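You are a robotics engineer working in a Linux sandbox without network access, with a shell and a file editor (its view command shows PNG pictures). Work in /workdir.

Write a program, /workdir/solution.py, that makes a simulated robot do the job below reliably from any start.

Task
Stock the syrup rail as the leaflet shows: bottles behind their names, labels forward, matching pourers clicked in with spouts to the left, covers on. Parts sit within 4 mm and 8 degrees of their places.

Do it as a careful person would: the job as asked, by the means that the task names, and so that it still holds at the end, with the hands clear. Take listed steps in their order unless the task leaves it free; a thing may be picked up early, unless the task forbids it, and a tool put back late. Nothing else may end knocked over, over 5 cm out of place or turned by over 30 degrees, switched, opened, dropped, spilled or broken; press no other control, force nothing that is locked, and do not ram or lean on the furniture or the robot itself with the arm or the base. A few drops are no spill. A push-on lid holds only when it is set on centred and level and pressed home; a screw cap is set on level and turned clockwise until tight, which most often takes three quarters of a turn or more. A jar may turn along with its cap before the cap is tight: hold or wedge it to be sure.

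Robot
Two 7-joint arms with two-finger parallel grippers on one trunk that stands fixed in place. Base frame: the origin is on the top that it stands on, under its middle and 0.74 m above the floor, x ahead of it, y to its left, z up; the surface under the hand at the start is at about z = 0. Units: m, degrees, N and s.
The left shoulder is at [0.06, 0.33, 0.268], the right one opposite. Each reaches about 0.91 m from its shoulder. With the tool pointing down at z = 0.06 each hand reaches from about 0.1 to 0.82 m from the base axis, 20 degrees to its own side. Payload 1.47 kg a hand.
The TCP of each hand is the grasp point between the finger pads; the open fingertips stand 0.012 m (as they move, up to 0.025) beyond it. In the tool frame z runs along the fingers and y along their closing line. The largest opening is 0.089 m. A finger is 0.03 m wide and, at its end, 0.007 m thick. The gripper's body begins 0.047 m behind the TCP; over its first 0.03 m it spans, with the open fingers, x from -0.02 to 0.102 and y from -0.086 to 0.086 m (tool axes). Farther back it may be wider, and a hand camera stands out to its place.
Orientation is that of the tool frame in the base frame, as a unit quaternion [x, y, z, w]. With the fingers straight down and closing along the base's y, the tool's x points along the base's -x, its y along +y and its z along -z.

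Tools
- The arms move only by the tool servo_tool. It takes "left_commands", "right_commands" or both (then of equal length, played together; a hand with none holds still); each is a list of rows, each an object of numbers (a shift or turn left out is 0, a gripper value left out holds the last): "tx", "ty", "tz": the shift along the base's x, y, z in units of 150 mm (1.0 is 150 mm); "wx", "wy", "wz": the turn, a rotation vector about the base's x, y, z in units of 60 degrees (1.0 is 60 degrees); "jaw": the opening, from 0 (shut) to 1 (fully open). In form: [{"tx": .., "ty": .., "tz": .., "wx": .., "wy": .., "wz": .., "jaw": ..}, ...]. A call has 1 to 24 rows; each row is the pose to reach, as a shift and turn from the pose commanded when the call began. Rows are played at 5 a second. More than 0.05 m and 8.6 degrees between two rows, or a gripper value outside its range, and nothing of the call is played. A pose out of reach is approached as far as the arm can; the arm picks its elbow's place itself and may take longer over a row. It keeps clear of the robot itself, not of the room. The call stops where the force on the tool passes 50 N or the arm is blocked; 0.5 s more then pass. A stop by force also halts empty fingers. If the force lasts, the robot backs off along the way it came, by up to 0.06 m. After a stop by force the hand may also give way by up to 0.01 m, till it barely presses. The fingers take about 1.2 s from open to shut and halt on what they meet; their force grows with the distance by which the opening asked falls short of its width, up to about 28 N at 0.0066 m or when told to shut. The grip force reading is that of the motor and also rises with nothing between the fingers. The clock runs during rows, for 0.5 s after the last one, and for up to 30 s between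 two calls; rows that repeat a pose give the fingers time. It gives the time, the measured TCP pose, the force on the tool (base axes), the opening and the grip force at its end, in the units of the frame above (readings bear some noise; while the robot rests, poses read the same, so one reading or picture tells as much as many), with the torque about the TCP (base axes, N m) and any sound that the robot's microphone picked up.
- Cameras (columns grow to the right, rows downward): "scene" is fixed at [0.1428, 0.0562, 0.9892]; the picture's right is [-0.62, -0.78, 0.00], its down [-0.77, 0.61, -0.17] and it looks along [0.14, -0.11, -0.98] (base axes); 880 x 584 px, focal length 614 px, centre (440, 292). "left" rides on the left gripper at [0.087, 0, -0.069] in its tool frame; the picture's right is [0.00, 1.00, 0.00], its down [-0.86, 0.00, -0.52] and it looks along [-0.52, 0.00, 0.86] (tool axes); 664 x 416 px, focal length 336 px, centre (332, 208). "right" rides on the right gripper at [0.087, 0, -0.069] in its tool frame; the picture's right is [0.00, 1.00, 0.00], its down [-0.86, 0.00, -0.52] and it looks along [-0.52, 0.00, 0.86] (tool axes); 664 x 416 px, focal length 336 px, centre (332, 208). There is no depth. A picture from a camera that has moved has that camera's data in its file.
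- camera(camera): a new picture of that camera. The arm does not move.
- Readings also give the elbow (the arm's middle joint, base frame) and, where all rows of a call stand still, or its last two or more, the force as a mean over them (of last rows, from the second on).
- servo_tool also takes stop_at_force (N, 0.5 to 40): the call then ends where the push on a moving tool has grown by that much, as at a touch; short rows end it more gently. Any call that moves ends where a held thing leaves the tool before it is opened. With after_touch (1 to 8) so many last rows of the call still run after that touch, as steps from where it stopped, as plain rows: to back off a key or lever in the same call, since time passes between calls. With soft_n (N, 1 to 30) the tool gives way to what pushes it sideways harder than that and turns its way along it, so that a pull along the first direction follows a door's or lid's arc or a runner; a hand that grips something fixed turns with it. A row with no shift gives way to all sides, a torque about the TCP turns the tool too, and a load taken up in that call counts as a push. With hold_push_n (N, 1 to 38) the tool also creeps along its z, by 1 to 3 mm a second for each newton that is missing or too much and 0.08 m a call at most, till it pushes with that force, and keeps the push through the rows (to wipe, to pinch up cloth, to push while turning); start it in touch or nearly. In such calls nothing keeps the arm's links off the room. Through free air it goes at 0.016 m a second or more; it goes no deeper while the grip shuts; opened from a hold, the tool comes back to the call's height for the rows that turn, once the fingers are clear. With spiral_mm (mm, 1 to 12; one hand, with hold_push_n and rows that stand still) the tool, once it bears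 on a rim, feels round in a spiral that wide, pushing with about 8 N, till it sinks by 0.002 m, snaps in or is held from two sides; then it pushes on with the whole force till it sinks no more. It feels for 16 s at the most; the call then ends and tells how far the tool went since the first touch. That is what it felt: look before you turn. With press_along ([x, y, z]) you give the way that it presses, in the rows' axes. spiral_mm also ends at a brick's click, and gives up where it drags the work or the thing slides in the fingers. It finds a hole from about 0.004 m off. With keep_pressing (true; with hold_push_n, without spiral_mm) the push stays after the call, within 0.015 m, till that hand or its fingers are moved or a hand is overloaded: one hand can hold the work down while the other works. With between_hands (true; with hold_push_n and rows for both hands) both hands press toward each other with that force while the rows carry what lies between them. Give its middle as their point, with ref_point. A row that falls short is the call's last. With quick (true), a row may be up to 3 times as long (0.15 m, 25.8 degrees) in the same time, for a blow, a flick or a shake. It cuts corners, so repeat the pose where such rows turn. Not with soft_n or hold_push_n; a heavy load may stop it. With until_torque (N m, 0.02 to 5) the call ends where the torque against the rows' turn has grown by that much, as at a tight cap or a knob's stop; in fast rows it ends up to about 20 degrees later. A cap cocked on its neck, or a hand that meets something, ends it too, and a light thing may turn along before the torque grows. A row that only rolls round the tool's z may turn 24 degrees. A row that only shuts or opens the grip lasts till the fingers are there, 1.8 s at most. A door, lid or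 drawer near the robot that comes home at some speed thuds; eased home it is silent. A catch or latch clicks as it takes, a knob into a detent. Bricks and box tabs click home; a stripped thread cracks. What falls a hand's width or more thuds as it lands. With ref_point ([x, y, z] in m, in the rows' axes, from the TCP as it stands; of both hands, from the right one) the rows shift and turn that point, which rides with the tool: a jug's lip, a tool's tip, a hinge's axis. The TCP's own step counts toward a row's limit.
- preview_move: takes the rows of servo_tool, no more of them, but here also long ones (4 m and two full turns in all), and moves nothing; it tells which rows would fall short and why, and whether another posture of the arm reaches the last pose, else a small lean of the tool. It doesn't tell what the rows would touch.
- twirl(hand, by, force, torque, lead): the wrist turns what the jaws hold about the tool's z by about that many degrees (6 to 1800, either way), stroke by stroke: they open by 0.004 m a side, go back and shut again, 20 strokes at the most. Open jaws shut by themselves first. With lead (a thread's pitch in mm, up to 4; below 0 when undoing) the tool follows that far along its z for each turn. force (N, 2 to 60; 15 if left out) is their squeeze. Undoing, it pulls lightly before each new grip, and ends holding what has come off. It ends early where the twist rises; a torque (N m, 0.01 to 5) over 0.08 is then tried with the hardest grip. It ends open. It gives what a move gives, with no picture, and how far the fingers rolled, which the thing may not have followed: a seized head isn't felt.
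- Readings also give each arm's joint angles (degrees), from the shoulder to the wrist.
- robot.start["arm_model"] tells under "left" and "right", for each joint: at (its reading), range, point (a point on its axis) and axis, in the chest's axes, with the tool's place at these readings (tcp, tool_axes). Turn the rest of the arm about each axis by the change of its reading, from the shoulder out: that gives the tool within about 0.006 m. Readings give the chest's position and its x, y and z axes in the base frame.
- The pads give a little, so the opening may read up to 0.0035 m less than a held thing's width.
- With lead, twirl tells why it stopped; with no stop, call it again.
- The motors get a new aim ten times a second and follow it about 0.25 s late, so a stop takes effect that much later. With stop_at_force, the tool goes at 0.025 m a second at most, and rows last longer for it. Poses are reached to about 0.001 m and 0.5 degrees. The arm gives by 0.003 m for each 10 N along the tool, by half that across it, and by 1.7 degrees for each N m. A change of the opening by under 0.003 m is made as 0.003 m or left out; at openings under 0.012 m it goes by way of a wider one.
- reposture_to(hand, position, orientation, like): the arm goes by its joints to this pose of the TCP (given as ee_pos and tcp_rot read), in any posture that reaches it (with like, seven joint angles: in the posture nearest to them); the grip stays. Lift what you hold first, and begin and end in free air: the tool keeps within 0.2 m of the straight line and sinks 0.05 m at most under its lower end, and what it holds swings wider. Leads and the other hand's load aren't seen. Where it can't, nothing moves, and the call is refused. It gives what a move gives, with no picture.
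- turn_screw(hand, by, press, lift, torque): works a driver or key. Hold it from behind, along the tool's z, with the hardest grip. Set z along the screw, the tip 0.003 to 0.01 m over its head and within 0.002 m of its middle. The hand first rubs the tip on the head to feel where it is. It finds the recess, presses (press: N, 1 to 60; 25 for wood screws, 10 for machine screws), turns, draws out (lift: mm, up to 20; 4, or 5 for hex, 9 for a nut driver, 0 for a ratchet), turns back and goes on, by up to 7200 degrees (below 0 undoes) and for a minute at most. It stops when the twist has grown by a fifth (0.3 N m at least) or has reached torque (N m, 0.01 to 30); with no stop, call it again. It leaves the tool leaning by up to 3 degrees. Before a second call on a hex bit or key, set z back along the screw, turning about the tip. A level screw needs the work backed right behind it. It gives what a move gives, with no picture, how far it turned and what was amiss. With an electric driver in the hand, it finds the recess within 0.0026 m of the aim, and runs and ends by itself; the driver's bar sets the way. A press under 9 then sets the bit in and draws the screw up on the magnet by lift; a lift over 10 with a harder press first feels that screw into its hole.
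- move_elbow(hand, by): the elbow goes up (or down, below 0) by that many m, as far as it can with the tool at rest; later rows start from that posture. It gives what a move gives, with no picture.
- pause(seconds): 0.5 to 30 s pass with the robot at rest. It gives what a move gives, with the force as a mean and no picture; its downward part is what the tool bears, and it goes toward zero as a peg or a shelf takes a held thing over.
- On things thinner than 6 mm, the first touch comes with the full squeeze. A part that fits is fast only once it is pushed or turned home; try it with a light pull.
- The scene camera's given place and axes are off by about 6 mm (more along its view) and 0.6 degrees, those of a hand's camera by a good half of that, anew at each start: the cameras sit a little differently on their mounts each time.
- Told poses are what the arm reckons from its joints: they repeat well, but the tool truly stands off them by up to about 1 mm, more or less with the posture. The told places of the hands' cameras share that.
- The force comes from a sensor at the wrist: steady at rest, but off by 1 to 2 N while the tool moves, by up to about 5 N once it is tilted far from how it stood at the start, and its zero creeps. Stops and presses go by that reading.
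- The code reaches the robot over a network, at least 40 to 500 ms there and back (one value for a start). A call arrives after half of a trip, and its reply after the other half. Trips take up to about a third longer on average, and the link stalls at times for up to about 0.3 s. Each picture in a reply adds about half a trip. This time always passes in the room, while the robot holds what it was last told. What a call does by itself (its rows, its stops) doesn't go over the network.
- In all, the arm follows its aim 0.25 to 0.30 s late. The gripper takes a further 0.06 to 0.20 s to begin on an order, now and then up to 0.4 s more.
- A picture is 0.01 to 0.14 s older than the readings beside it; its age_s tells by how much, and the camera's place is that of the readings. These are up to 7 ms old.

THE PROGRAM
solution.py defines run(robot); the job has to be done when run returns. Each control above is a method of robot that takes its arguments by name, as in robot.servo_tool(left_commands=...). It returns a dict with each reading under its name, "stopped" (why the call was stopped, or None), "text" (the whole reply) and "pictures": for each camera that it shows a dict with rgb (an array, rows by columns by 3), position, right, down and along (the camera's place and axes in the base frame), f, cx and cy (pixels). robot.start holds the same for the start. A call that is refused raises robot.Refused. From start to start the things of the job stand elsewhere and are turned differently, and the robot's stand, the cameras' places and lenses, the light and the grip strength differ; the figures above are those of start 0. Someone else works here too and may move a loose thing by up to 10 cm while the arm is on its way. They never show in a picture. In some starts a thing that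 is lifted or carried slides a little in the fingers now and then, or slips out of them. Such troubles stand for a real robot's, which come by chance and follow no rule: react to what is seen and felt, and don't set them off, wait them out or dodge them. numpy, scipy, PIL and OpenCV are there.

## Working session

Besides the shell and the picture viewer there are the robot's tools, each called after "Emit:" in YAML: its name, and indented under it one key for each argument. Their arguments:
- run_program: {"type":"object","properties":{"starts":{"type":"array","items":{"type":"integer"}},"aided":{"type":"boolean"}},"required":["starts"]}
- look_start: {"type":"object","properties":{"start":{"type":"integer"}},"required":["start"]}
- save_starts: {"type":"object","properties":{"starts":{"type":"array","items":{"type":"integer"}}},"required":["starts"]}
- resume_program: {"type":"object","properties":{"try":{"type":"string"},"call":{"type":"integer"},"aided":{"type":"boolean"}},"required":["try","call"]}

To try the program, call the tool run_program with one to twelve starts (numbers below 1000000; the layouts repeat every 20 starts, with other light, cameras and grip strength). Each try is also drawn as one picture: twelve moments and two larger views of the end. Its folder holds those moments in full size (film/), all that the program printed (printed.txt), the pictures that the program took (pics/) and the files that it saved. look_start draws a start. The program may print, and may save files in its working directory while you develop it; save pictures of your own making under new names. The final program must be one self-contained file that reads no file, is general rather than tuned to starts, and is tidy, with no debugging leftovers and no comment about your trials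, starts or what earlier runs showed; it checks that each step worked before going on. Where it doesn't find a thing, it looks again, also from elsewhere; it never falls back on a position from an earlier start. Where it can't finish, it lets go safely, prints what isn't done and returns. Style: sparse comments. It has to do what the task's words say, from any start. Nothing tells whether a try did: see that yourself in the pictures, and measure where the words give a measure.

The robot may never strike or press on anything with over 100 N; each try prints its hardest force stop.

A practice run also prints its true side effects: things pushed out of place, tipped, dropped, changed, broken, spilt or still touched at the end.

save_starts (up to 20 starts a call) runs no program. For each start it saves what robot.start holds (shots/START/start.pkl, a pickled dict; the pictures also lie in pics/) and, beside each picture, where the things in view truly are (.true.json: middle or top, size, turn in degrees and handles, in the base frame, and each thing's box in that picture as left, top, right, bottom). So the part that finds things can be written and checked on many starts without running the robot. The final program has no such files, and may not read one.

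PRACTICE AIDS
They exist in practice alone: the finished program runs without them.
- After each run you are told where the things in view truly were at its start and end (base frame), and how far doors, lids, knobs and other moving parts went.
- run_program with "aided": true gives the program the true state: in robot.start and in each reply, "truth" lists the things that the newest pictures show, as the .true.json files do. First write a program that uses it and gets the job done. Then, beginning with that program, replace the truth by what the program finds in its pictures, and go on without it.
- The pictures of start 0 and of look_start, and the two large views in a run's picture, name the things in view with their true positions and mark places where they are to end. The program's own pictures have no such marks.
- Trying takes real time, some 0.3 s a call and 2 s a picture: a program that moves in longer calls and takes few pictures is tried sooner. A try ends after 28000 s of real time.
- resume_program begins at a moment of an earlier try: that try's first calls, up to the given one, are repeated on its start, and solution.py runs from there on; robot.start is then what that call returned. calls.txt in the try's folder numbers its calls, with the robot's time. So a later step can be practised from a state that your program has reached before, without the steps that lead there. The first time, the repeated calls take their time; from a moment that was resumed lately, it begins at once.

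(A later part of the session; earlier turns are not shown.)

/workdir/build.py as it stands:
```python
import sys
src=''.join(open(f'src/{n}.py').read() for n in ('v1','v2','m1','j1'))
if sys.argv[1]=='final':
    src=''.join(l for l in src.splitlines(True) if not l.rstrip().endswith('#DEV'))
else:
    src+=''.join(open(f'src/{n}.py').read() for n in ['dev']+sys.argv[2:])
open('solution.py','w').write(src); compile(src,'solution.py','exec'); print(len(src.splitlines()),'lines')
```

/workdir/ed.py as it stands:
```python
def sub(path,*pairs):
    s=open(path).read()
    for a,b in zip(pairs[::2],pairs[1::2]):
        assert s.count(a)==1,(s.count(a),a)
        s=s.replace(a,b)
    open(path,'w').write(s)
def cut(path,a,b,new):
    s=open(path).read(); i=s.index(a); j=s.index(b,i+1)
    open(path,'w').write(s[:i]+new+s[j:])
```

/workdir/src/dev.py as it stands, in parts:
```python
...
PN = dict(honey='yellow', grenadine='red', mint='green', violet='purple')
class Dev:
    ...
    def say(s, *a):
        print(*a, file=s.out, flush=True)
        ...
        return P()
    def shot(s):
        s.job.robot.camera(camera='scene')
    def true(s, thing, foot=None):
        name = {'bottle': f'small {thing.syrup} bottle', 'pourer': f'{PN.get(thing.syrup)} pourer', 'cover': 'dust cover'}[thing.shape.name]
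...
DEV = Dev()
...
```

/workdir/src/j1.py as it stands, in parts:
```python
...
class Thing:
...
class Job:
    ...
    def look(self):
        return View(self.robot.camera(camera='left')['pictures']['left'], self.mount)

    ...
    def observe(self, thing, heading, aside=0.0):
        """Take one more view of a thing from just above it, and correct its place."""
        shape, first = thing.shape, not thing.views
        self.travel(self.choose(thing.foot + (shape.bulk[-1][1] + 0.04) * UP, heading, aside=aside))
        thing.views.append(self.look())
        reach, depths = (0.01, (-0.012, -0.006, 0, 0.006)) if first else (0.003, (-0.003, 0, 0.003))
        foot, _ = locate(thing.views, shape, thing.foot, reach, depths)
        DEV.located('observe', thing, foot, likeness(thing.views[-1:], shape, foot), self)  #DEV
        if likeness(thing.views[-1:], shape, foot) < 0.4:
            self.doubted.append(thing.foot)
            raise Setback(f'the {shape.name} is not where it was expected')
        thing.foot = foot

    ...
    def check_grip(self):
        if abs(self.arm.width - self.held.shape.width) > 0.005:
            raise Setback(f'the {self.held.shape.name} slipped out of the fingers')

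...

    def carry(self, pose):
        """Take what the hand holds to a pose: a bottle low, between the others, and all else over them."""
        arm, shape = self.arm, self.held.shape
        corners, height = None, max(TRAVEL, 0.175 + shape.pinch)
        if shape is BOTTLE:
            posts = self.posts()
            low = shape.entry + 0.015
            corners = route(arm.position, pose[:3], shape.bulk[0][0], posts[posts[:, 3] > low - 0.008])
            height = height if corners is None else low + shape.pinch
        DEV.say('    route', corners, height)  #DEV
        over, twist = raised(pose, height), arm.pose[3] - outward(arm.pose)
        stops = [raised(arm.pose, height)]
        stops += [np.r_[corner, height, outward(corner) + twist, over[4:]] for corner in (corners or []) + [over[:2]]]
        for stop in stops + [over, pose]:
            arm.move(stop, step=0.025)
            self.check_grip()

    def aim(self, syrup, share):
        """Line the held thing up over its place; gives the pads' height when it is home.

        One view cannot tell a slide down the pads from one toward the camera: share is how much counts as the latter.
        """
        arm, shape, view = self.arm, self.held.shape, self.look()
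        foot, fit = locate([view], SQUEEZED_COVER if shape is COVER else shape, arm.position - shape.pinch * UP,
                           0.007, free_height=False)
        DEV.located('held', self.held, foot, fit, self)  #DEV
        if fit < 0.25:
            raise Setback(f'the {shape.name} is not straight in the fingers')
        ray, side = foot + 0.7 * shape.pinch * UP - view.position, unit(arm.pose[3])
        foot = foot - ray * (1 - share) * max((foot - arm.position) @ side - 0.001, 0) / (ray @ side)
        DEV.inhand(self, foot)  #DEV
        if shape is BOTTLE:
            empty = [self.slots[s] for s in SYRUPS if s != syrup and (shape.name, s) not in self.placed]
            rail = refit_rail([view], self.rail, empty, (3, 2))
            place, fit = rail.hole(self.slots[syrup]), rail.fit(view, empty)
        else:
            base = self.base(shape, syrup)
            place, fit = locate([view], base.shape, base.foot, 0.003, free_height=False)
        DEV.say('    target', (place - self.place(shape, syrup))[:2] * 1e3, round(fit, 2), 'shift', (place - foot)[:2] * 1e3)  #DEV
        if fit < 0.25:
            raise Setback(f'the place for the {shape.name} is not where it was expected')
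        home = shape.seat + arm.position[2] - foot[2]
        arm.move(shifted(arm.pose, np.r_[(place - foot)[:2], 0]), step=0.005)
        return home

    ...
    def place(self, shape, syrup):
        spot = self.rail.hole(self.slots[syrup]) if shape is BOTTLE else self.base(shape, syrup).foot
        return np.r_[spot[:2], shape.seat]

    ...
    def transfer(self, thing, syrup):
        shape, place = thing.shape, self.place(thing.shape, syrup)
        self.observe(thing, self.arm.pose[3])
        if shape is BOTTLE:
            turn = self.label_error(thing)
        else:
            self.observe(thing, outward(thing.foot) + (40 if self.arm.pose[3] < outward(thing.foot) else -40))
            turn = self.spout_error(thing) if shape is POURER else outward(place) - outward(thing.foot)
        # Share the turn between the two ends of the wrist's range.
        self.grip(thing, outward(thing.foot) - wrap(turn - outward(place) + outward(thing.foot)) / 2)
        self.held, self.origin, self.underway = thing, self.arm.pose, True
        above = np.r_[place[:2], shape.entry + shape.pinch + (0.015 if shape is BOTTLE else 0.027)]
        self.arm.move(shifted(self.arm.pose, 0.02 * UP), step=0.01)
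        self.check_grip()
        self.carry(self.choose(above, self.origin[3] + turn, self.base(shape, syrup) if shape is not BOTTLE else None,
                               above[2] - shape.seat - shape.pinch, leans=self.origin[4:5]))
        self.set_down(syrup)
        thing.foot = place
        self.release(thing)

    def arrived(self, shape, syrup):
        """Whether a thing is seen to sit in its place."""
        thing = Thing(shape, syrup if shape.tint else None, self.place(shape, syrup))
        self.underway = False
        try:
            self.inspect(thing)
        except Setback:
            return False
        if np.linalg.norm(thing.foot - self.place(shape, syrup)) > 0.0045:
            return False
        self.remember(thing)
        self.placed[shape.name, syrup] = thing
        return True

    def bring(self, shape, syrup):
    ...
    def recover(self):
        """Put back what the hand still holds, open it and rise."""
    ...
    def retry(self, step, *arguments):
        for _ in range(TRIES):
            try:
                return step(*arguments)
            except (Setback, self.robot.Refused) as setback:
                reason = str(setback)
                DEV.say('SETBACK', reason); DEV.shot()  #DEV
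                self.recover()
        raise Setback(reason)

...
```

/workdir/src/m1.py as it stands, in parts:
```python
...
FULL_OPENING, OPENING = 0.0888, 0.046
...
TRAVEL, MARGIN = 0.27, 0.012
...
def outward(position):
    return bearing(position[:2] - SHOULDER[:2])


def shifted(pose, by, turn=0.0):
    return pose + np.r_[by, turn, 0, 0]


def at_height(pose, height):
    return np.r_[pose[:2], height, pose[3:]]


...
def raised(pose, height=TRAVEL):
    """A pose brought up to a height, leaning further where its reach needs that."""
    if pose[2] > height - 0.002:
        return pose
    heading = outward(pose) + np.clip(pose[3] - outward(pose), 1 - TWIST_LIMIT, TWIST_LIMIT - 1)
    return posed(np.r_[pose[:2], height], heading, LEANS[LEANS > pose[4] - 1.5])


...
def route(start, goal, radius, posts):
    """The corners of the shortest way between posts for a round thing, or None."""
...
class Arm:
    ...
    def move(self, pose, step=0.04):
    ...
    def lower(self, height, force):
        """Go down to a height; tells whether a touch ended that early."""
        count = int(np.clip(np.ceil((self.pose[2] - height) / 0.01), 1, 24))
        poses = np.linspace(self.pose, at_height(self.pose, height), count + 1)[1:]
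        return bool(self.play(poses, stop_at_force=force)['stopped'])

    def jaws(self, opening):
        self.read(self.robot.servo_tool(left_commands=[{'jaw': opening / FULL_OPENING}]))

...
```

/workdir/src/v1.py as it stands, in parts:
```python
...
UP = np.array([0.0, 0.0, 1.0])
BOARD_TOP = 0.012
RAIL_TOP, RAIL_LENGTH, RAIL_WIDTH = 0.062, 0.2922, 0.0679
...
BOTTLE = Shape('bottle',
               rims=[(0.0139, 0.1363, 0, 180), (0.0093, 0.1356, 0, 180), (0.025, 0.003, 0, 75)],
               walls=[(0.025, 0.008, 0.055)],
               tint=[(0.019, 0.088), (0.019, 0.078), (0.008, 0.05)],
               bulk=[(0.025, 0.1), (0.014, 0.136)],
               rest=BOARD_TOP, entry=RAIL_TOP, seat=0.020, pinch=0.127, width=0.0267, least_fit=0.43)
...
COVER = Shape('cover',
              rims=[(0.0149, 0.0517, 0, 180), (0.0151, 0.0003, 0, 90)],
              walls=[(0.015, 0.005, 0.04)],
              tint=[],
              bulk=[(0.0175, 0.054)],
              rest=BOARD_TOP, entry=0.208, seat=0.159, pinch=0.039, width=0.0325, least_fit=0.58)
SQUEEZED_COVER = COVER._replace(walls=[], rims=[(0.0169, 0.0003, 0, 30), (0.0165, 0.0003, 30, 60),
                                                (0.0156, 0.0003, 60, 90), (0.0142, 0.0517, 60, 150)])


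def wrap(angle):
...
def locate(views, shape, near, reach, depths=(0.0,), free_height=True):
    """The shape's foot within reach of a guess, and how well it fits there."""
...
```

```bash
cd /workdir && cat > e.py <<'E'
from ed import *
sub('src/v1.py', """                                                (0.0156, 0.0003, 60, 90), (0.0142, 0.0517, 60, 150)])
""", """                                                (0.0156, 0.0003, 60, 90), (0.0142, 0.0517, 60, 150)])
SEATED_COVER = COVER._replace(rims=[(0.0159, 0.0517, 30, 90), (0.015, 0.0517, 90, 180)], walls=[(0.0155, 0.015, 0.05)])
""")
sub('src/j1.py', """        foot, _ = locate(thing.views, shape, thing.foot, reach, depths)
""", """        if shape is SEATED_COVER:
            reach, depths = 0.002, (0,)
        foot, _ = locate(thing.views, shape, thing.foot, reach, depths, free_height=shape is not SEATED_COVER)
""",
"""        thing = Thing(shape, syrup if shape.tint else None, self.place(shape, syrup))
""", """        thing = Thing(SEATED_COVER if shape is COVER else shape, syrup, self.place(shape, syrup))
""",
"""            self.underway = False
        arm.jaws(OPENING)
""", """            self.underway = False
        elif thing and arm.width > 0.002:
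            spot = self.rail.middle - 0.14 * self.rail.back
            arm.move(raised(arm.pose, 0.3), step=0.02)
            arm.move(np.r_[spot[:2], 0.3, outward(spot), 0, 0], step=0.02)
            arm.move(at_height(arm.pose, 0.12), step=0.02)
            DEV.shot(); self.look()  #DEV
            arm.lower(0.03, 3)
            self.underway = False
        arm.jaws(OPENING)
""",
"""                DEV.say('SETBACK', reason); DEV.shot()  #DEV
                self.recover()
""", """                DEV.say('SETBACK', reason, 'width', self.arm.width, self.arm.pose); held = self.held; DEV.shot(held)  #DEV
                self.recover()
                DEV.shot(held)  #DEV
""")
cut('src/j1.py', "    def carry(self, pose):", "    def aim(", '''    def lanes(self, pose):
        """Ways for a held bottle, the lowest first: its foot's height and the corners, or None if there are none."""
        posts, radius = self.posts(), BOTTLE.bulk[0][0]
        gate = pose[:3] - 0.075 * self.rail.back * (pose[2] > BOTTLE.entry + BOTTLE.pinch)
        for height, end in ((BOARD_TOP + 0.015, gate), (RAIL_TOP + 0.015, pose[:3])):
            if self.arm.position[2] < height + BOTTLE.pinch + 0.02:
                corners = route(self.arm.position, end, radius, posts[posts[:, 3] > height - 0.008])
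                if corners is not None:
                    return height, corners + [end[:2]]
        return 0.175, [pose[:2]]

    def carry(self, pose):
        """Take what the hand holds to a pose: a bottle low, between the others, and all else over them."""
        arm, shape = self.arm, self.held.shape
        height, corners = self.lanes(pose) if shape is BOTTLE else (TRAVEL - shape.pinch, [pose[:2]])
        DEV.say('    route', corners, height)  #DEV
        height += shape.pinch
        over, twist = raised(pose, height), arm.pose[3] - outward(arm.pose)
        stops = [raised(arm.pose, height)]
        stops += [np.r_[corner, height, outward(corner) + twist, over[4:]] for corner in corners]
        stops += [np.r_[corners[-1], height, over[3:]], np.r_[corners[-1], over[2:]], over, pose]
        for stop in stops:
            arm.move(stop, step=0.025)
            self.check_grip()

''')
sub('src/j1.py', "        self.arm.move(shifted(self.arm.pose, 0.02 * UP), step=0.01)\n", "        self.arm.move(shifted(self.arm.pose, 0.015 * UP), step=0.01)\n")
sub('src/dev.py', """    def shot(s):
        s.job.robot.camera(camera='scene')
""", """    def shot(s, thing=None):
        s.job.robot.camera(camera='scene')
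        if thing:
            name = {'bottle': f'small {thing.syrup} bottle', 'pourer': f'{PN.get(thing.syrup)} pourer', 'cover': 'dust cover'}[thing.shape.name]
            s.say('    SHOT', s.calls, [(t['centre'], t['yaw'], t['tilt']) for t in s.truth if t['name'] == name])
""")
E
python3 e.py && python3 build.py dev
```

```text
1081 lines
```

Emit:
run_program:
  starts: [100,101,102,105,106,107]
  aided: true

```text
start 100: the program ran to its end; ended at 894 s after 568 calls; force stops 0; side effects: none; picture: runs/016_start100/film.png
truly, at the start (base frame, m): small honey bottle middle [0.253, -0.097, 0.08], turned -50.0 degrees; dust cover middle [0.31, -0.315, 0.039], turned -90.0 degrees; small grenadine bottle middle [0.261, -0.18, 0.08], turned -115.0 degrees; dust cover middle [0.322, -0.251, 0.039], turned -90.0 degrees; small mint bottle middle [0.261, 0.07, 0.08], turned -75.0 degrees; dust cover middle [0.369, -0.332, 0.039], turned -142.0 degrees; small violet bottle middle [0.251, -0.013, 0.08], turned -140.0 degrees; dust cover middle [0.392, -0.251, 0.039], turned -90.0 degrees; yellow pourer middle [0.374, 0.18, 0.051], turned -20.0 degrees; red pourer middle [0.316, 0.18, 0.051], turned 110.0 degrees; green pourer middle [0.432, 0.18, 0.051], turned -150.0 degrees; purple pourer middle [0.258, 0.18, 0.051], turned 40.0 degrees; pourer block middle [0.345, 0.18, 0.023], turned -90.0 degrees; syrup rail middle [0.4, -0.055, 0.037], turned -90.0 degrees; syrup leaflet middle [0.625, -0.055, 0.133], turned -90.0 degrees; black prep board middle [0.355, -0.055, 0.006], turned -90.0 degrees
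truly, at the end (base frame, m): small honey bottle middle [0.401, 0.05, 0.088], turned -90.0 degrees; dust cover middle [0.4, -0.09, 0.186], turned -73.0 degrees; small grenadine bottle middle [0.4, -0.02, 0.088], turned -90.0 degrees; dust cover middle [0.4, -0.02, 0.186], turned -70.0 degrees; small mint bottle middle [0.4, -0.091, 0.088], turned -92.0 degrees; dust cover middle [0.4, -0.159, 0.186], turned -131.0 degrees; small violet bottle middle [0.4, -0.159, 0.088], turned -91.0 degrees; dust cover middle [0.401, 0.049, 0.186], turned -72.0 degrees; yellow pourer middle [0.401, 0.05, 0.173], turned -89.0 degrees; red pourer middle [0.4, -0.02, 0.173], turned -87.0 degrees; green pourer middle [0.4, -0.091, 0.173], turned -91.0 degrees; purple pourer middle [0.4, -0.159, 0.173], turned -89.0 degrees; syrup rail middle [0.4, -0.055, 0.037], turned -90.0 degrees; black prep board middle [0.355, -0.055, 0.006], turned -90.0 degrees; syrup leaflet middle [0.625, -0.055, 0.133], turned -90.0 degrees

start 101: the program ran to its end; ended at 1293 s after 734 calls; force stops 0; side effects: none; picture: runs/016_start101/film.png
truly, at the start (base frame, m): small honey bottle middle [0.253, -0.097, 0.08], turned -50.0 degrees; dust cover middle [0.303, -0.321, 0.039], turned -123.0 degrees; small grenadine bottle middle [0.261, -0.18, 0.08], turned -115.0 degrees; dust cover middle [0.322, -0.251, 0.039], turned -90.0 degrees; small mint bottle middle [0.261, 0.07, 0.08], turned -75.0 degrees; dust cover middle [0.38, -0.315, 0.039], turned -90.0 degrees; small violet bottle middle [0.251, -0.013, 0.08], turned -140.0 degrees; dust cover middle [0.392, -0.251, 0.039], turned -90.0 degrees; yellow pourer middle [0.374, 0.18, 0.051], turned -20.0 degrees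; red pourer middle [0.316, 0.18, 0.051], turned 110.0 degrees; green pourer middle [0.432, 0.18, 0.051], turned -150.0 degrees; purple pourer middle [0.258, 0.18, 0.051], turned 40.0 degrees; pourer block middle [0.345, 0.18, 0.023], turned -90.0 degrees; syrup rail middle [0.4, -0.055, 0.037], turned -90.0 degrees; black prep board middle [0.355, -0.055, 0.006], turned -90.0 degrees; syrup leaflet middle [0.625, -0.055, 0.133], turned -90.0 degrees
truly, at the end (base frame, m): small grenadine bottle middle [0.401, -0.021, 0.088], turned -91.0 degrees; dust cover middle [0.401, -0.091, 0.186], turned -74.0 degrees; small mint bottle middle [0.401, -0.09, 0.088], turned -90.0 degrees; dust cover middle [0.38, -0.31, 0.039], turned -83.0 degrees; small violet bottle middle [0.401, -0.161, 0.088], turned -89.0 degrees; green pourer middle [0.401, -0.09, 0.173], turned -90.0 degrees; purple pourer middle [0.401, -0.161, 0.173], turned -88.0 degrees; syrup rail middle [0.4, -0.055, 0.037], turned -90.0 degrees; black prep board middle [0.355, -0.055, 0.006], turned -90.0 degrees; syrup leaflet middle [0.625, -0.055, 0.133], turned -90.0 degrees
Stopped because the cover did not go into its place. Not done: mint cover, violet cover

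start 102: the program ran to its end; ended at 807 s after 559 calls; force stops 0; side effects: none; picture: runs/016_start102/film.png
truly, at the start (base frame, m): small honey bottle middle [0.217, -0.158, 0.08], turned -123.0 degrees; dust cover middle [0.259, -0.381, 0.039], turned -52.0 degrees; small grenadine bottle middle [0.224, -0.234, 0.08], turned -99.0 degrees; dust cover middle [0.272, -0.301, 0.039], turned -90.0 degrees; small mint bottle middle [0.231, 0.023, 0.08], turned 43.0 degrees; dust cover middle [0.322, -0.382, 0.039], turned -57.0 degrees; small violet bottle middle [0.201, -0.063, 0.08], turned -140.0 degrees; dust cover middle [0.342, -0.301, 0.039], turned -90.0 degrees; yellow pourer middle [0.324, 0.13, 0.051], turned -20.0 degrees; red pourer middle [0.266, 0.13, 0.051], turned 110.0 degrees; green pourer middle [0.382, 0.13, 0.051], turned -150.0 degrees; purple pourer middle [0.208, 0.13, 0.051], turned 40.0 degrees; syrup leaflet middle [0.575, -0.105, 0.133], turned -90.0 degrees; syrup rail middle [0.35, -0.105, 0.037], turned -90.0 degrees; pourer block middle [0.295, 0.13, 0.023], turned -90.0 degrees; black prep board middle [0.305, -0.105, 0.006], turned -90.0 degrees
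truly, at the end (base frame, m): small honey bottle middle [0.35, -0.001, 0.088], turned -91.0 degrees; dust cover middle [0.35, -0.209, 0.186], turned -40.0 degrees; small grenadine bottle middle [0.35, -0.071, 0.088], turned -90.0 degrees; dust cover middle [0.35, -0.071, 0.186], turned -70.0 degrees; small mint bottle middle [0.351, -0.14, 0.088], turned -88.0 degrees; dust cover middle [0.351, -0.14, 0.186], turned -60.0 degrees; small violet bottle middle [0.35, -0.21, 0.088], turned -90.0 degrees; dust cover middle [0.35, -0.001, 0.186], turned -74.0 degrees; yellow pourer middle [0.35, -0.001, 0.173], turned -92.0 degrees; red pourer middle [0.35, -0.071, 0.173], turned -91.0 degrees; green pourer middle [0.351, -0.14, 0.173], turned -88.0 degrees; purple pourer middle [0.35, -0.21, 0.173], turned -88.0 degrees; syrup rail middle [0.35, -0.105, 0.037], turned -90.0 degrees; black prep board middle [0.305, -0.105, 0.006], turned -90.0 degrees; syrup leaflet middle [0.575, -0.105, 0.133], turned -90.0 degrees

start 105: the program ran to its end; ended at 936 s after 553 calls; force stops 0; side effects: none; picture: runs/016_start105/film.png
truly, at the start (base frame, m): small honey bottle middle [0.203, -0.147, 0.08], turned -50.0 degrees; dust cover middle [0.26, -0.365, 0.039], turned -90.0 degrees; small grenadine bottle middle [0.211, -0.23, 0.08], turned -115.0 degrees; dust cover middle [0.285, -0.304, 0.039], turned 164.0 degrees; small mint bottle middle [0.211, 0.02, 0.08], turned -75.0 degrees; dust cover middle [0.33, -0.365, 0.039], turned -90.0 degrees; small violet bottle middle [0.201, -0.063, 0.08], turned -140.0 degrees; dust cover middle [0.356, -0.305, 0.039], turned 120.0 degrees; yellow pourer middle [0.324, 0.13, 0.051], turned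 -20.0 degrees; red pourer middle [0.266, 0.13, 0.051], turned 110.0 degrees; green pourer middle [0.382, 0.13, 0.051], turned -150.0 degrees; purple pourer middle [0.208, 0.13, 0.051], turned 40.0 degrees; syrup leaflet middle [0.575, -0.105, 0.133], turned -90.0 degrees; syrup rail middle [0.35, -0.105, 0.037], turned -90.0 degrees; pourer block middle [0.295, 0.13, 0.023], turned -90.0 degrees; black prep board middle [0.305, -0.105, 0.006], turned -90.0 degrees
truly, at the end (base frame, m): small honey bottle middle [0.351, 0.0, 0.088], turned -89.0 degrees; dust cover middle [0.349, -0.211, 0.186], turned -78.0 degrees; small grenadine bottle middle [0.351, -0.071, 0.088], turned -89.0 degrees; dust cover middle [0.351, -0.071, 0.186], turned -180.0 degrees; small mint bottle middle [0.35, -0.141, 0.088], turned -92.0 degrees; dust cover middle [0.35, -0.141, 0.186], turned -80.0 degrees; small violet bottle middle [0.35, -0.211, 0.088], turned -90.0 degrees; dust cover middle [0.351, 0.0, 0.186], turned 136.0 degrees; yellow pourer middle [0.351, 0.0, 0.173], turned -88.0 degrees; red pourer middle [0.351, -0.071, 0.173], turned -91.0 degrees; green pourer middle [0.35, -0.141, 0.173], turned -94.0 degrees; purple pourer middle [0.35, -0.211, 0.173], turned -89.0 degrees; syrup rail middle [0.35, -0.105, 0.037], turned -90.0 degrees; black prep board middle [0.305, -0.105, 0.006], turned -90.0 degrees; syrup leaflet middle [0.575, -0.105, 0.133], turned -90.0 degrees

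start 106: the program ran to its end; ended at 734 s after 555 calls; force stops 0; side effects: none; picture: runs/016_start106/film.png
truly, at the start (base frame, m): small honey bottle middle [0.203, -0.147, 0.08], turned -50.0 degrees; dust cover middle [0.26, -0.365, 0.039], turned -90.0 degrees; small grenadine bottle middle [0.194, -0.232, 0.08], turned -124.0 degrees; dust cover middle [0.272, -0.301, 0.039], turned -90.0 degrees; small mint bottle middle [0.211, 0.02, 0.08], turned -75.0 degrees; dust cover middle [0.33, -0.365, 0.039], turned -90.0 degrees; small violet bottle middle [0.201, -0.063, 0.08], turned -140.0 degrees; dust cover middle [0.342, -0.301, 0.039], turned -90.0 degrees; yellow pourer middle [0.324, 0.13, 0.051], turned -20.0 degrees; red pourer middle [0.266, 0.13, 0.051], turned 110.0 degrees; green pourer middle [0.382, 0.13, 0.051], turned -150.0 degrees; purple pourer middle [0.208, 0.13, 0.051], turned 40.0 degrees; syrup leaflet middle [0.575, -0.105, 0.133], turned -90.0 degrees; syrup rail middle [0.35, -0.105, 0.037], turned -90.0 degrees; pourer block middle [0.295, 0.13, 0.023], turned -90.0 degrees; black prep board middle [0.305, -0.105, 0.006], turned -90.0 degrees
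truly, at the end (base frame, m): small honey bottle middle [0.349, -0.001, 0.088], turned -89.0 degrees; dust cover middle [0.349, -0.139, 0.186], turned -74.0 degrees; small grenadine bottle middle [0.349, -0.07, 0.088], turned -88.0 degrees; dust cover middle [0.35, -0.21, 0.186], turned -80.0 degrees; small mint bottle middle [0.349, -0.14, 0.088], turned -90.0 degrees; dust cover middle [0.349, -0.07, 0.186], turned -76.0 degrees; small violet bottle middle [0.349, -0.21, 0.088], turned -89.0 degrees; dust cover middle [0.349, -0.001, 0.186], turned -83.0 degrees; yellow pourer middle [0.349, -0.001, 0.173], turned -88.0 degrees; red pourer middle [0.349, -0.07, 0.173], turned -86.0 degrees; green pourer middle [0.349, -0.14, 0.173], turned -89.0 degrees; purple pourer middle [0.349, -0.21, 0.173], turned -89.0 degrees; syrup rail middle [0.35, -0.105, 0.037], turned -90.0 degrees; black prep board middle [0.305, -0.105, 0.006], turned -90.0 degrees; syrup leaflet middle [0.575, -0.105, 0.133], turned -90.0 degrees

start 107: the program ran to its end; ended at 807 s after 561 calls; force stops 0; side effects: none; picture: runs/016_start107/film.png
truly, at the start (base frame, m): small honey bottle middle [0.203, -0.147, 0.08], turned -50.0 degrees; dust cover middle [0.269, -0.376, 0.039], turned -31.0 degrees; small grenadine bottle middle [0.211, -0.23, 0.08], turned -115.0 degrees; dust cover middle [0.272, -0.301, 0.039], turned -90.0 degrees; small mint bottle middle [0.211, 0.02, 0.08], turned -75.0 degrees; dust cover middle [0.33, -0.365, 0.039], turned -90.0 degrees; small violet bottle middle [0.201, -0.063, 0.08], turned -140.0 degrees; dust cover middle [0.342, -0.301, 0.039], turned -90.0 degrees; yellow pourer middle [0.324, 0.13, 0.051],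 turned -20.0 degrees; red pourer middle [0.266, 0.13, 0.051], turned 110.0 degrees; green pourer middle [0.382, 0.13, 0.051], turned -150.0 degrees; purple pourer middle [0.208, 0.13, 0.051], turned 40.0 degrees; syrup leaflet middle [0.575, -0.105, 0.133], turned -90.0 degrees; syrup rail middle [0.35, -0.105, 0.037], turned -90.0 degrees; black prep board middle [0.305, -0.105, 0.006], turned -90.0 degrees; pourer block middle [0.295, 0.13, 0.023], turned -90.0 degrees
truly, at the end (base frame, m): small honey bottle middle [0.35, -0.001, 0.088], turned -88.0 degrees; dust cover middle [0.349, -0.211, 0.186], turned -17.0 degrees; small grenadine bottle middle [0.351, -0.071, 0.088], turned -90.0 degrees; dust cover middle [0.35, -0.142, 0.186], turned -77.0 degrees; small mint bottle middle [0.35, -0.141, 0.088], turned -93.0 degrees; dust cover middle [0.351, -0.07, 0.186], turned -75.0 degrees; small violet bottle middle [0.349, -0.211, 0.088], turned -90.0 degrees; dust cover middle [0.35, -0.001, 0.186], turned -73.0 degrees; yellow pourer middle [0.35, -0.001, 0.173], turned -89.0 degrees; red pourer middle [0.351, -0.071, 0.173], turned -87.0 degrees; green pourer middle [0.35, -0.141, 0.173], turned -94.0 degrees; purple pourer middle [0.349, -0.211, 0.173], turned -93.0 degrees; syrup rail middle [0.35, -0.105, 0.037], turned -90.0 degrees; black prep board middle [0.305, -0.105, 0.006], turned -90.0 degrees; syrup leaflet middle [0.575, -0.105, 0.133], turned -90.0 degrees
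```

```bash
cd /workdir; for d in runs/016*; do echo $d; grep -n -E "SETBACK|SHOT|      !|j7" $d/log.txt | cut -c1-260; done; sed -n '/== cover honey/,$p' runs/016_start101/log.txt | cut -c1-200 | head -120
```

```text
runs/016_start100
198:SETBACK the cover is not where it was expected width 0.0456 [   0.393   -0.25     0.106 -109.833    0.       0.   ]
runs/016_start101
47:      ! 99 servo_tool ['stopped in row 8 (left hand): the held thing left the tool; the commanded pose is now the measured one']
48:SETBACK stopped in row 8 (left hand): the held thing left the tool; the commanded pose is now the measured one width 0.0 [  0.341  -0.09    0.205 -47.541   0.059   0.151]
49:    SHOT 100 [([0.337, -0.09, 0.08], -83.0, 0)]
50:    SHOT 104 [([0.337, -0.09, 0.08], -83.0, 0)]
73:      ! 140 servo_tool ['the left tool went since the first touch: [0.0007, -0.0004, -0.0012]']
74:SETBACK the bottle did not go into its place width 0.026 [  0.407  -0.097   0.204 -59.49    0.      0.   ]
75:    SHOT 143 [([0.407, -0.095, 0.131], -95.0, 0)]
77:    SHOT 152 [([0.337, -0.087, 0.08], -84.0, 0)]
277:SETBACK the cover does not sit in its place width 0.0456 [   0.381   -0.085    0.253 -199.93     0.       0.   ]
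298:      ! 630 servo_tool ['the left tool went since the first touch: [-0.001, 0.0008, -0.0015]']
299:SETBACK the cover did not go into its place width 0.032 [  0.4    -0.09    0.274 -50.978   8.724   0.093]
300:    SHOT 633 [([0.401, -0.021, 0.186], -99.0, 0), ([0.401, -0.091, 0.186], -75.0, 0), ([0.4, -0.089, 0.261], -76.0, 0), ([0.399, 0.051, 0.186], -72.0, 0)]
302:    SHOT 641 [([0.401, -0.021, 0.186], -99.0, 0), ([0.401, -0.091, 0.186], -75.0, 0), ([0.38, -0.313, 0.039], -88.0, 0), ([0.399, 0.051, 0.186], -72.0, 0)]
323:      ! 675 servo_tool ['the left tool went since the first touch: [0.0006, 0.0002, -0.0009]']
324:SETBACK the cover did not go into its place width 0.0316 [  0.399  -0.089   0.274 -51.326   8.053  -0.076]
325:    SHOT 678 [([0.401, -0.021, 0.186], -99.0, 0), ([0.402, -0.09, 0.186], -76.0, 0), ([0.399, -0.088, 0.262], -75.0, 0), ([0.399, 0.051, 0.186], -72.0, 0)]
327:    SHOT 687 [([0.401, -0.021, 0.186], -99.0, 0), ([0.402, -0.09, 0.186], -76.0, 0), ([0.38, -0.312, 0.039], -86.0, 0), ([0.399, 0.051, 0.186], -72.0, 0)]
348:      ! 721 servo_tool ['the left tool went since the first touch: [0.0, -0.0003, -0.0009]']
349:SETBACK the cover did not go into its place width 0.0316 [  0.399  -0.09    0.274 -51.194   8.157   0.222]
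350:    SHOT 724 [([0.401, -0.021, 0.186], -99.0, 0), ([0.401, -0.091, 0.186], -74.0, 0), ([0.4, -0.088, 0.262], -71.0, 1), ([0.399, 0.051, 0.186], -72.0, 0)]
352:    SHOT 732 [([0.401, -0.021, 0.186], -99.0, 0), ([0.401, -0.091, 0.186], -74.0, 0), ([0.38, -0.31, 0.039], -83.0, 0), ([0.399, 0.051, 0.186], -72.0, 0)]
runs/016_start102
15:      ! 36 servo_tool ['stopped in row 7 (left hand): the held thing left the tool; the commanded pose is now the measured one']
16:SETBACK stopped in row 7 (left hand): the held thing left the tool; the commanded pose is now the measured one width 0.0 [  0.292  -0.069   0.205 -63.343  -0.      0.   ]
17:    SHOT 37 [([0.257, -0.111, 0.08], -108.0, 0)]
18:    SHOT 41 [([0.257, -0.111, 0.08], -108.0, 0)]
runs/016_start105
163:SETBACK the pourer slipped out of the fingers width 0.008 [ 0.349 -0.211  0.27  -1.652  0.     0.   ]
164:    SHOT 357 [([0.349, -0.213, 0.249], 35.0, 13)]
165:    SHOT 367 [([0.2, -0.106, 0.047], -34.0, 0)]
runs/016_start106
49:      ! 110 servo_tool ['stopped in row 2 (left hand): the held thing left the tool; the commanded pose is now the measured one']
50:SETBACK stopped in row 2 (left hand): the held thing left the tool; the commanded pose is now the measured one width 0.0 [  0.212   0.021   0.204 -53.489  -0.      0.   ]
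51:    SHOT 111 [([0.214, 0.019, 0.08], -78.0, 0)]
52:    SHOT 115 [([0.214, 0.019, 0.08], -78.0, 0)]
runs/016_start107
== cover honey 843.9
  survey [' 0.84 e1', ' 0.81 e1', ' 0.80 e1']
    observe  #106 c503 h-110 l0 fit 0.89 [ 392.965 -249.838   10.479] err [ 1.1  1.2 -1.5] tilt 0
    observe  #107 c508 h-25 l0 fit 0.92 [ 392.658 -249.323   10.869] err [ 0.8  1.8 -1.1] tilt 0
    choose [  0.393  -0.249   0.095 -55.135   0.      0.   ] wish -60 room 15 []
    around   #108 c514 h-55 l0 fit 0.80 [ 392.622 -248.812   10.861] err [ 0.8  2.3 -1.1] tilt 0
    choose [  0.398   0.05    0.274 -34.557   0.      0.   ] wish -35 room 23 []
    route [array([0.398, 0.05 ])] 0.231
    held     #109 c521 h-35 l0 fit 0.64 [399.298  51.021 234.998] err [0.4 0.1 1. ] tilt 0
    slide est [ 0.754  0.666 -0.002] true [ 0.455  0.345 -1.   ] tilt 0
    target [0.559 0.78 ] 0.86 shift [-0.27   0.181]
    down True 0.6 1.2 0.0328
    observe  #110 c528 h-125 l0 fit 0.68 [400.196  49.36  159.   ] err [ 1.3 -1.6  0. ] tilt 0
    observe  #111 c531 h-190 l0 fit 0.57 [398.813  49.293 159.001] err [-0.1 -1.6  0. ] tilt 0
== cover grenadine 904.2
  survey [' 0.83 e0', ' 0.80 e1', ' 0.79 e1']
    observe  #113 c537 h-111 l4 fit 0.92 [ 303.093 -321.498   13.121] err [ 0.2 -0.4  1.1] tilt 0
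    observe  #114 c540 h-30 l4 fit 0.86 [ 302.816 -321.933   14.064] err [-0.1 -0.9  2.1] tilt 0
    choose [  0.303  -0.322   0.098 -69.572   2.      0.   ] wish -70 room 19 []
    around   #115 c544 h-70 l2 fit 0.83 [ 302.581 -321.36    14.062] err [-0.3 -0.3  2.1] tilt 0
    choose [  0.4    -0.021   0.274 -45.94    2.      0.   ] wish -46 room 20 []
    route [array([ 0.4  , -0.021])] 0.231
    held     #116 c551 h-46 l2 fit 0.70 [399.839 -20.567 235.007] err [-0.   0.5  1. ] tilt 0
    slide est [-0.2    0.389  0.   ] true [ 0.187  0.059 -1.007] tilt 0
    target [0.02  1.068] 0.78 shift [0.326 0.138]
    down True 1.1 1.5 0.0316
    observe  #117 c558 h-125 l0 fit 0.68 [400.9   -21.498 159.001] err [ 0.  -0.4  0. ] tilt 0
    observe  #118 c561 h-195 l0 fit 0.47 [399.54  -22.296 159.001] err [-1.3 -1.2  0. ] tilt 0
== cover mint 955.1
  survey [' 0.81 e0', ' 0.78 e0']
    observe  #120 c567 h-110 l0 fit 0.92 [ 322.145 -250.953   12.166] err [0.3 0.1 0.2] tilt 0
    observe  #121 c570 h-26 l0 fit 0.90 [ 321.572 -251.13    13.455] err [-0.3 -0.1  1.5] tilt 0
    choose [  0.322  -0.251   0.097 -65.767   0.      0.   ] wish -66 room 36 []
    around   #122 c574 h-66 l0 fit 0.84 [ 321.647 -250.923   13.452] err [-0.2  0.2  1.5] tilt 0
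    choose [  0.402  -0.091   0.274 -50.966   0.      0.   ] wish -51 room 21 []
    route [array([ 0.402, -0.091])] 0.231
    held     #123 c581 h-51 l0 fit 0.74 [401.088 -90.684 234.999] err [0.2 0.4 1. ] tilt 0
    slide est [-0.005  0.619 -0.001] true [ 0.161  0.205 -1.   ] tilt 0
    target [-0.876  0.645] 0.84 shift [-0.447  0.097]
    down True 0.9 1.0 0.0316
    observe  #124 c588 h-125 l0 fit 0.73 [400.279 -91.974 159.   ] err [-1.6 -0.9  0. ] tilt 0
    observe  #125 c591 h-200 l0 fit 0.34 [400.336 -92.031 159.001] err [-1.5 -1.   0. ] tilt 0
SETBACK the cover does not sit in its place width 0.0456 [   0.381   -0.085    0.253 -199.93     0.       0.   ]
  survey []
  survey [' 0.80 e1']
    observe  #130 c605 h-8 l14 fit 0.88 [ 378.258 -314.399   11.482] err [-1.6  0.7 -0.5] tilt 0
    observe  #131 c608 h-104 l10 fit 0.91 [ 379.735 -315.471   13.568] err [-0.1 -0.4  1.6] tilt 0
    choose [  0.38   -0.315   0.098 -63.648   8.      0.   ] wish -64 room 62 []
    around   #132 c612 h-64 l8 fit 0.89 [ 379.826 -314.986   13.564] err [-0.   0.1  1.6] tilt 0
    choose [  0.402  -0.091   0.274 -50.966   8.      0.   ] wish -51 room 3 []
    route [array([ 0.402, -0.091])] 0.231
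    held     #133 c619 h-51 l8 fit 0.62 [404.017 -93.401 235.324] err [ 2.1 -2.3  1.3] tilt 0
    slide est [ 1.     0.658 -4.117] true [ 0.6    0.524 -1.324] tilt 0
    target [-0.889  0.808] 0.52 shift [-1.598  0.876]
    down True 50.8 1.0 0.032
    held     #134 c623 h-51 l8 fit 0.58 [401.496 -90.866 235.425] err [ 0.6 -0.8  1.4] tilt 0
    slide est [2.25  0.506 0.001] true [ 1.241  0.519 -1.424] tilt 0
    target [-0.915  0.754] 0.48 shift [-0.894  0.387]
    down True 54.8 1.3 0.032
    held     #135 c627 h-51 l8 fit 0.55 [398.975 -89.479 234.821] err [ 0.1 -0.4  0.8] tilt 0
    slide est [0.517 0.239 0.   ] true [ 0.137  0.413 -0.821] tilt 0
    target [-0.842  0.817] 0.51 shift [ 1.7   -0.937]
    down True 54.6 1.2 0.032
      ! 630 servo_tool ['the left tool went since the first touch: [-0.001, 0.0008, -0.0015]']
SETBACK the cover did not go into its place width 0.032 [  0.4    -0.09    0.274 -50.978   8.724   0.093]
    SHOT 633 [([0.401, -0.021, 0.186], -99.0, 0), ([0.401, -0.091, 0.186], -75.0, 0), ([0.4, -0.089, 0.261], -76.0, 0), ([0.399, 0.051, 0.186], -72.0, 0)]
    route [array([ 0.38 , -0.315])] 0.231
    SHOT 641 [([0.401, -0.021, 0.186], -99.0, 0), ([0.401, -0.091, 0.186], -75.0, 0), ([0.38, -0.313, 0.039], -88.0, 0), ([0.399, 0.051, 0.186], -72.0, 0)]
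  survey []
  survey [' 0.80 e0']
    observe  #140 c650 h-8 l14 fit 0.89 [ 378.276 -312.929   11.973] err [-1.6  0.1 -0. ] tilt 0
    observe  #141 c653 h-104 l10 fit 0.91 [ 379.918 -313.954   13.893] err [ 0.  -0.9  1.9] tilt 0
    choose [  0.38   -0.314   0.098 -63.582   8.      0.   ] wish -64 room 61 []
    around   #142 c657 h-64 l8 fit 0.87 [ 379.452 -313.589   13.89 ] err [-0.4 -0.5  1.9] tilt 0
    choose [  0.402  -0.091   0.274 -50.966   8.      0.   ] wish -51 room 3 []
    route [array([ 0.402, -0.091])] 0.231
    held     #143 c664 h-51 l8 fit 0.58 [401.684 -91.135 234.615] err [-0.2 -0.1  0.6] tilt 0
    slide est [0.103 0.318 0.001] true [ 0.173  0.501 -0.614] tilt 0
    target [-1.738  1.543] 0.49 shift [-1.905  1.446]
    down True 54.7 1.2 0.0316
    held     #144 c668 h-51 l8 fit 0.57 [400.409 -90.262 235.219] err [ 0.5 -1.2  1.2] tilt 0
    slide est [1.28  0.67  0.001] true [ 0.018  0.997 -1.219] tilt 0
    target [-1.771  1.5  ] 0.5 shift [-0.663  0.53 ]
    down True 54.9 -0.1 0.0316
    held     #145 c672 h-51 l8 fit 0.59 [400.372 -89.981 235.119] err [ 1.5 -0.9  1.1] tilt 0
    slide est [ 1.23   0.86  -0.332] true [-0.189  0.264 -1.119] tilt 0
    target [-1.687  1.492] 0.49 shift [-0.395  0.063]
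    down True 54.2 1.1 0.0316
      ! 675 servo_tool ['the left tool went since the first touch: [0.0006, 0.0002, -0.0009]']
SETBACK the cover did not go into its place width 0.0316 [  0.399  -0.089   0.274 -51.326   8.053  -0.076]
    SHOT 678 [([0.401, -0.021, 0.186], -99.0, 0), ([0.402, -0.09, 0.186], -76.0, 0), ([0.399, -0.088, 0.262], -75.0, 0), ([0.399, 0.051, 0.186], -72.0, 0)]
    route [array([ 0.38 , -0.314])] 0.231
    SHOT 687 [([0.401, -0.021, 0.186], -99.0, 0), ([0.402, -0.09, 0.186], -76.0, 0), ([0.38, -0.312, 0.039], -86.0, 0), ([0.399, 0.051, 0.186], -72.0, 0)]
  survey []
  survey [' 0.80 e0']
    observe  #150 c696 h-8 l14 fit 0.89 [ 378.491 -311.7     11.946] err [-1.4  0.4 -0.1] tilt 0
    observe  #151 c699 h-104 l10 fit 0.91 [ 380.005 -312.668   13.53 ] err [ 0.1 -0.6  1.5] tilt 0
    choose [  0.38   -0.313   0.098 -63.53    8.      0.   ] wish -64 room 60 []
    around   #152 c703 h-64 l8 fit 0.89 [ 379.934 -312.109   13.525] err [ 0.1 -0.   1.5] tilt 0
    choose [  0.402  -0.091   0.274 -50.966   8.      0.   ] wish -51 room 3 []
    route [array([ 0.402, -0.091])] 0.231
    held     #153 c710 h-51 l8 fit 0.58 [402.402 -90.784 235.017] err [ 0.5 -0.7  1. ] tilt 0
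    slide est [ 0.18   0.562 -0.   ] true [-0.706  0.597 -1.017] tilt 0
    target [-0.882  1.927] 0.52 shift [-1.767  1.479]
    down True 54.8 1.0 0.0316
    held     #154 c714 h-51 l8 fit 0.51 [400.    -89.3   234.717] err [ 0.1 -0.2  0.7] tilt 0
    slide est [-0.279  0.288 -0.   ] true [-0.536  0.329 -0.717] tilt 0
    target [-1.263  2.145] 0.51 shift [0.254 0.213]
    down True 54.5 1.0 0.0316
    held     #155 c718 h-51 l8 fit 0.59 [401.364 -89.455 235.117] err [ 0.5 -0.4  0.1] tilt 0
    slide est [ 0.554  0.597 -0.   ] true [-0.052  0.452 -0.117] tilt 0
    target [-1.184  1.96 ] 0.51 shift [-1.031  0.183]
    down True 54.4 0.9 0.0316
      ! 721 servo_tool ['the left tool went since the first touch: [0.0, -0.0003, -0.0009]']
SETBACK the cover did not go into its place width 0.0316 [  0.399  -0.09    0.274 -51.194   8.157   0.222]
    SHOT 724 [([0.401, -0.021, 0.186], -99.0, 0), ([0.401, -0.091, 0.186], -74.0, 0), ([0.4, -0.088, 0.262], -71.0, 1), ([0.399, 0.051, 0.186], -72.0, 0)]
    route [array([ 0.38 , -0.313])] 0.231
    SHOT 732 [([0.401, -0.021, 0.186], -99.0, 0), ([0.401, -0.091, 0.186], -74.0, 0), ([0.38, -0.31, 0.039], -83.0, 0), ([0.399, 0.051, 0.186], -72.0, 0)]
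FINAL rail [0.4, -0.055, 0.037] -90.0 time 1290.6 calls 734
FINAL small honey bottle -1 106 [0.02, 0.156] yaw -1 tilt 0
```

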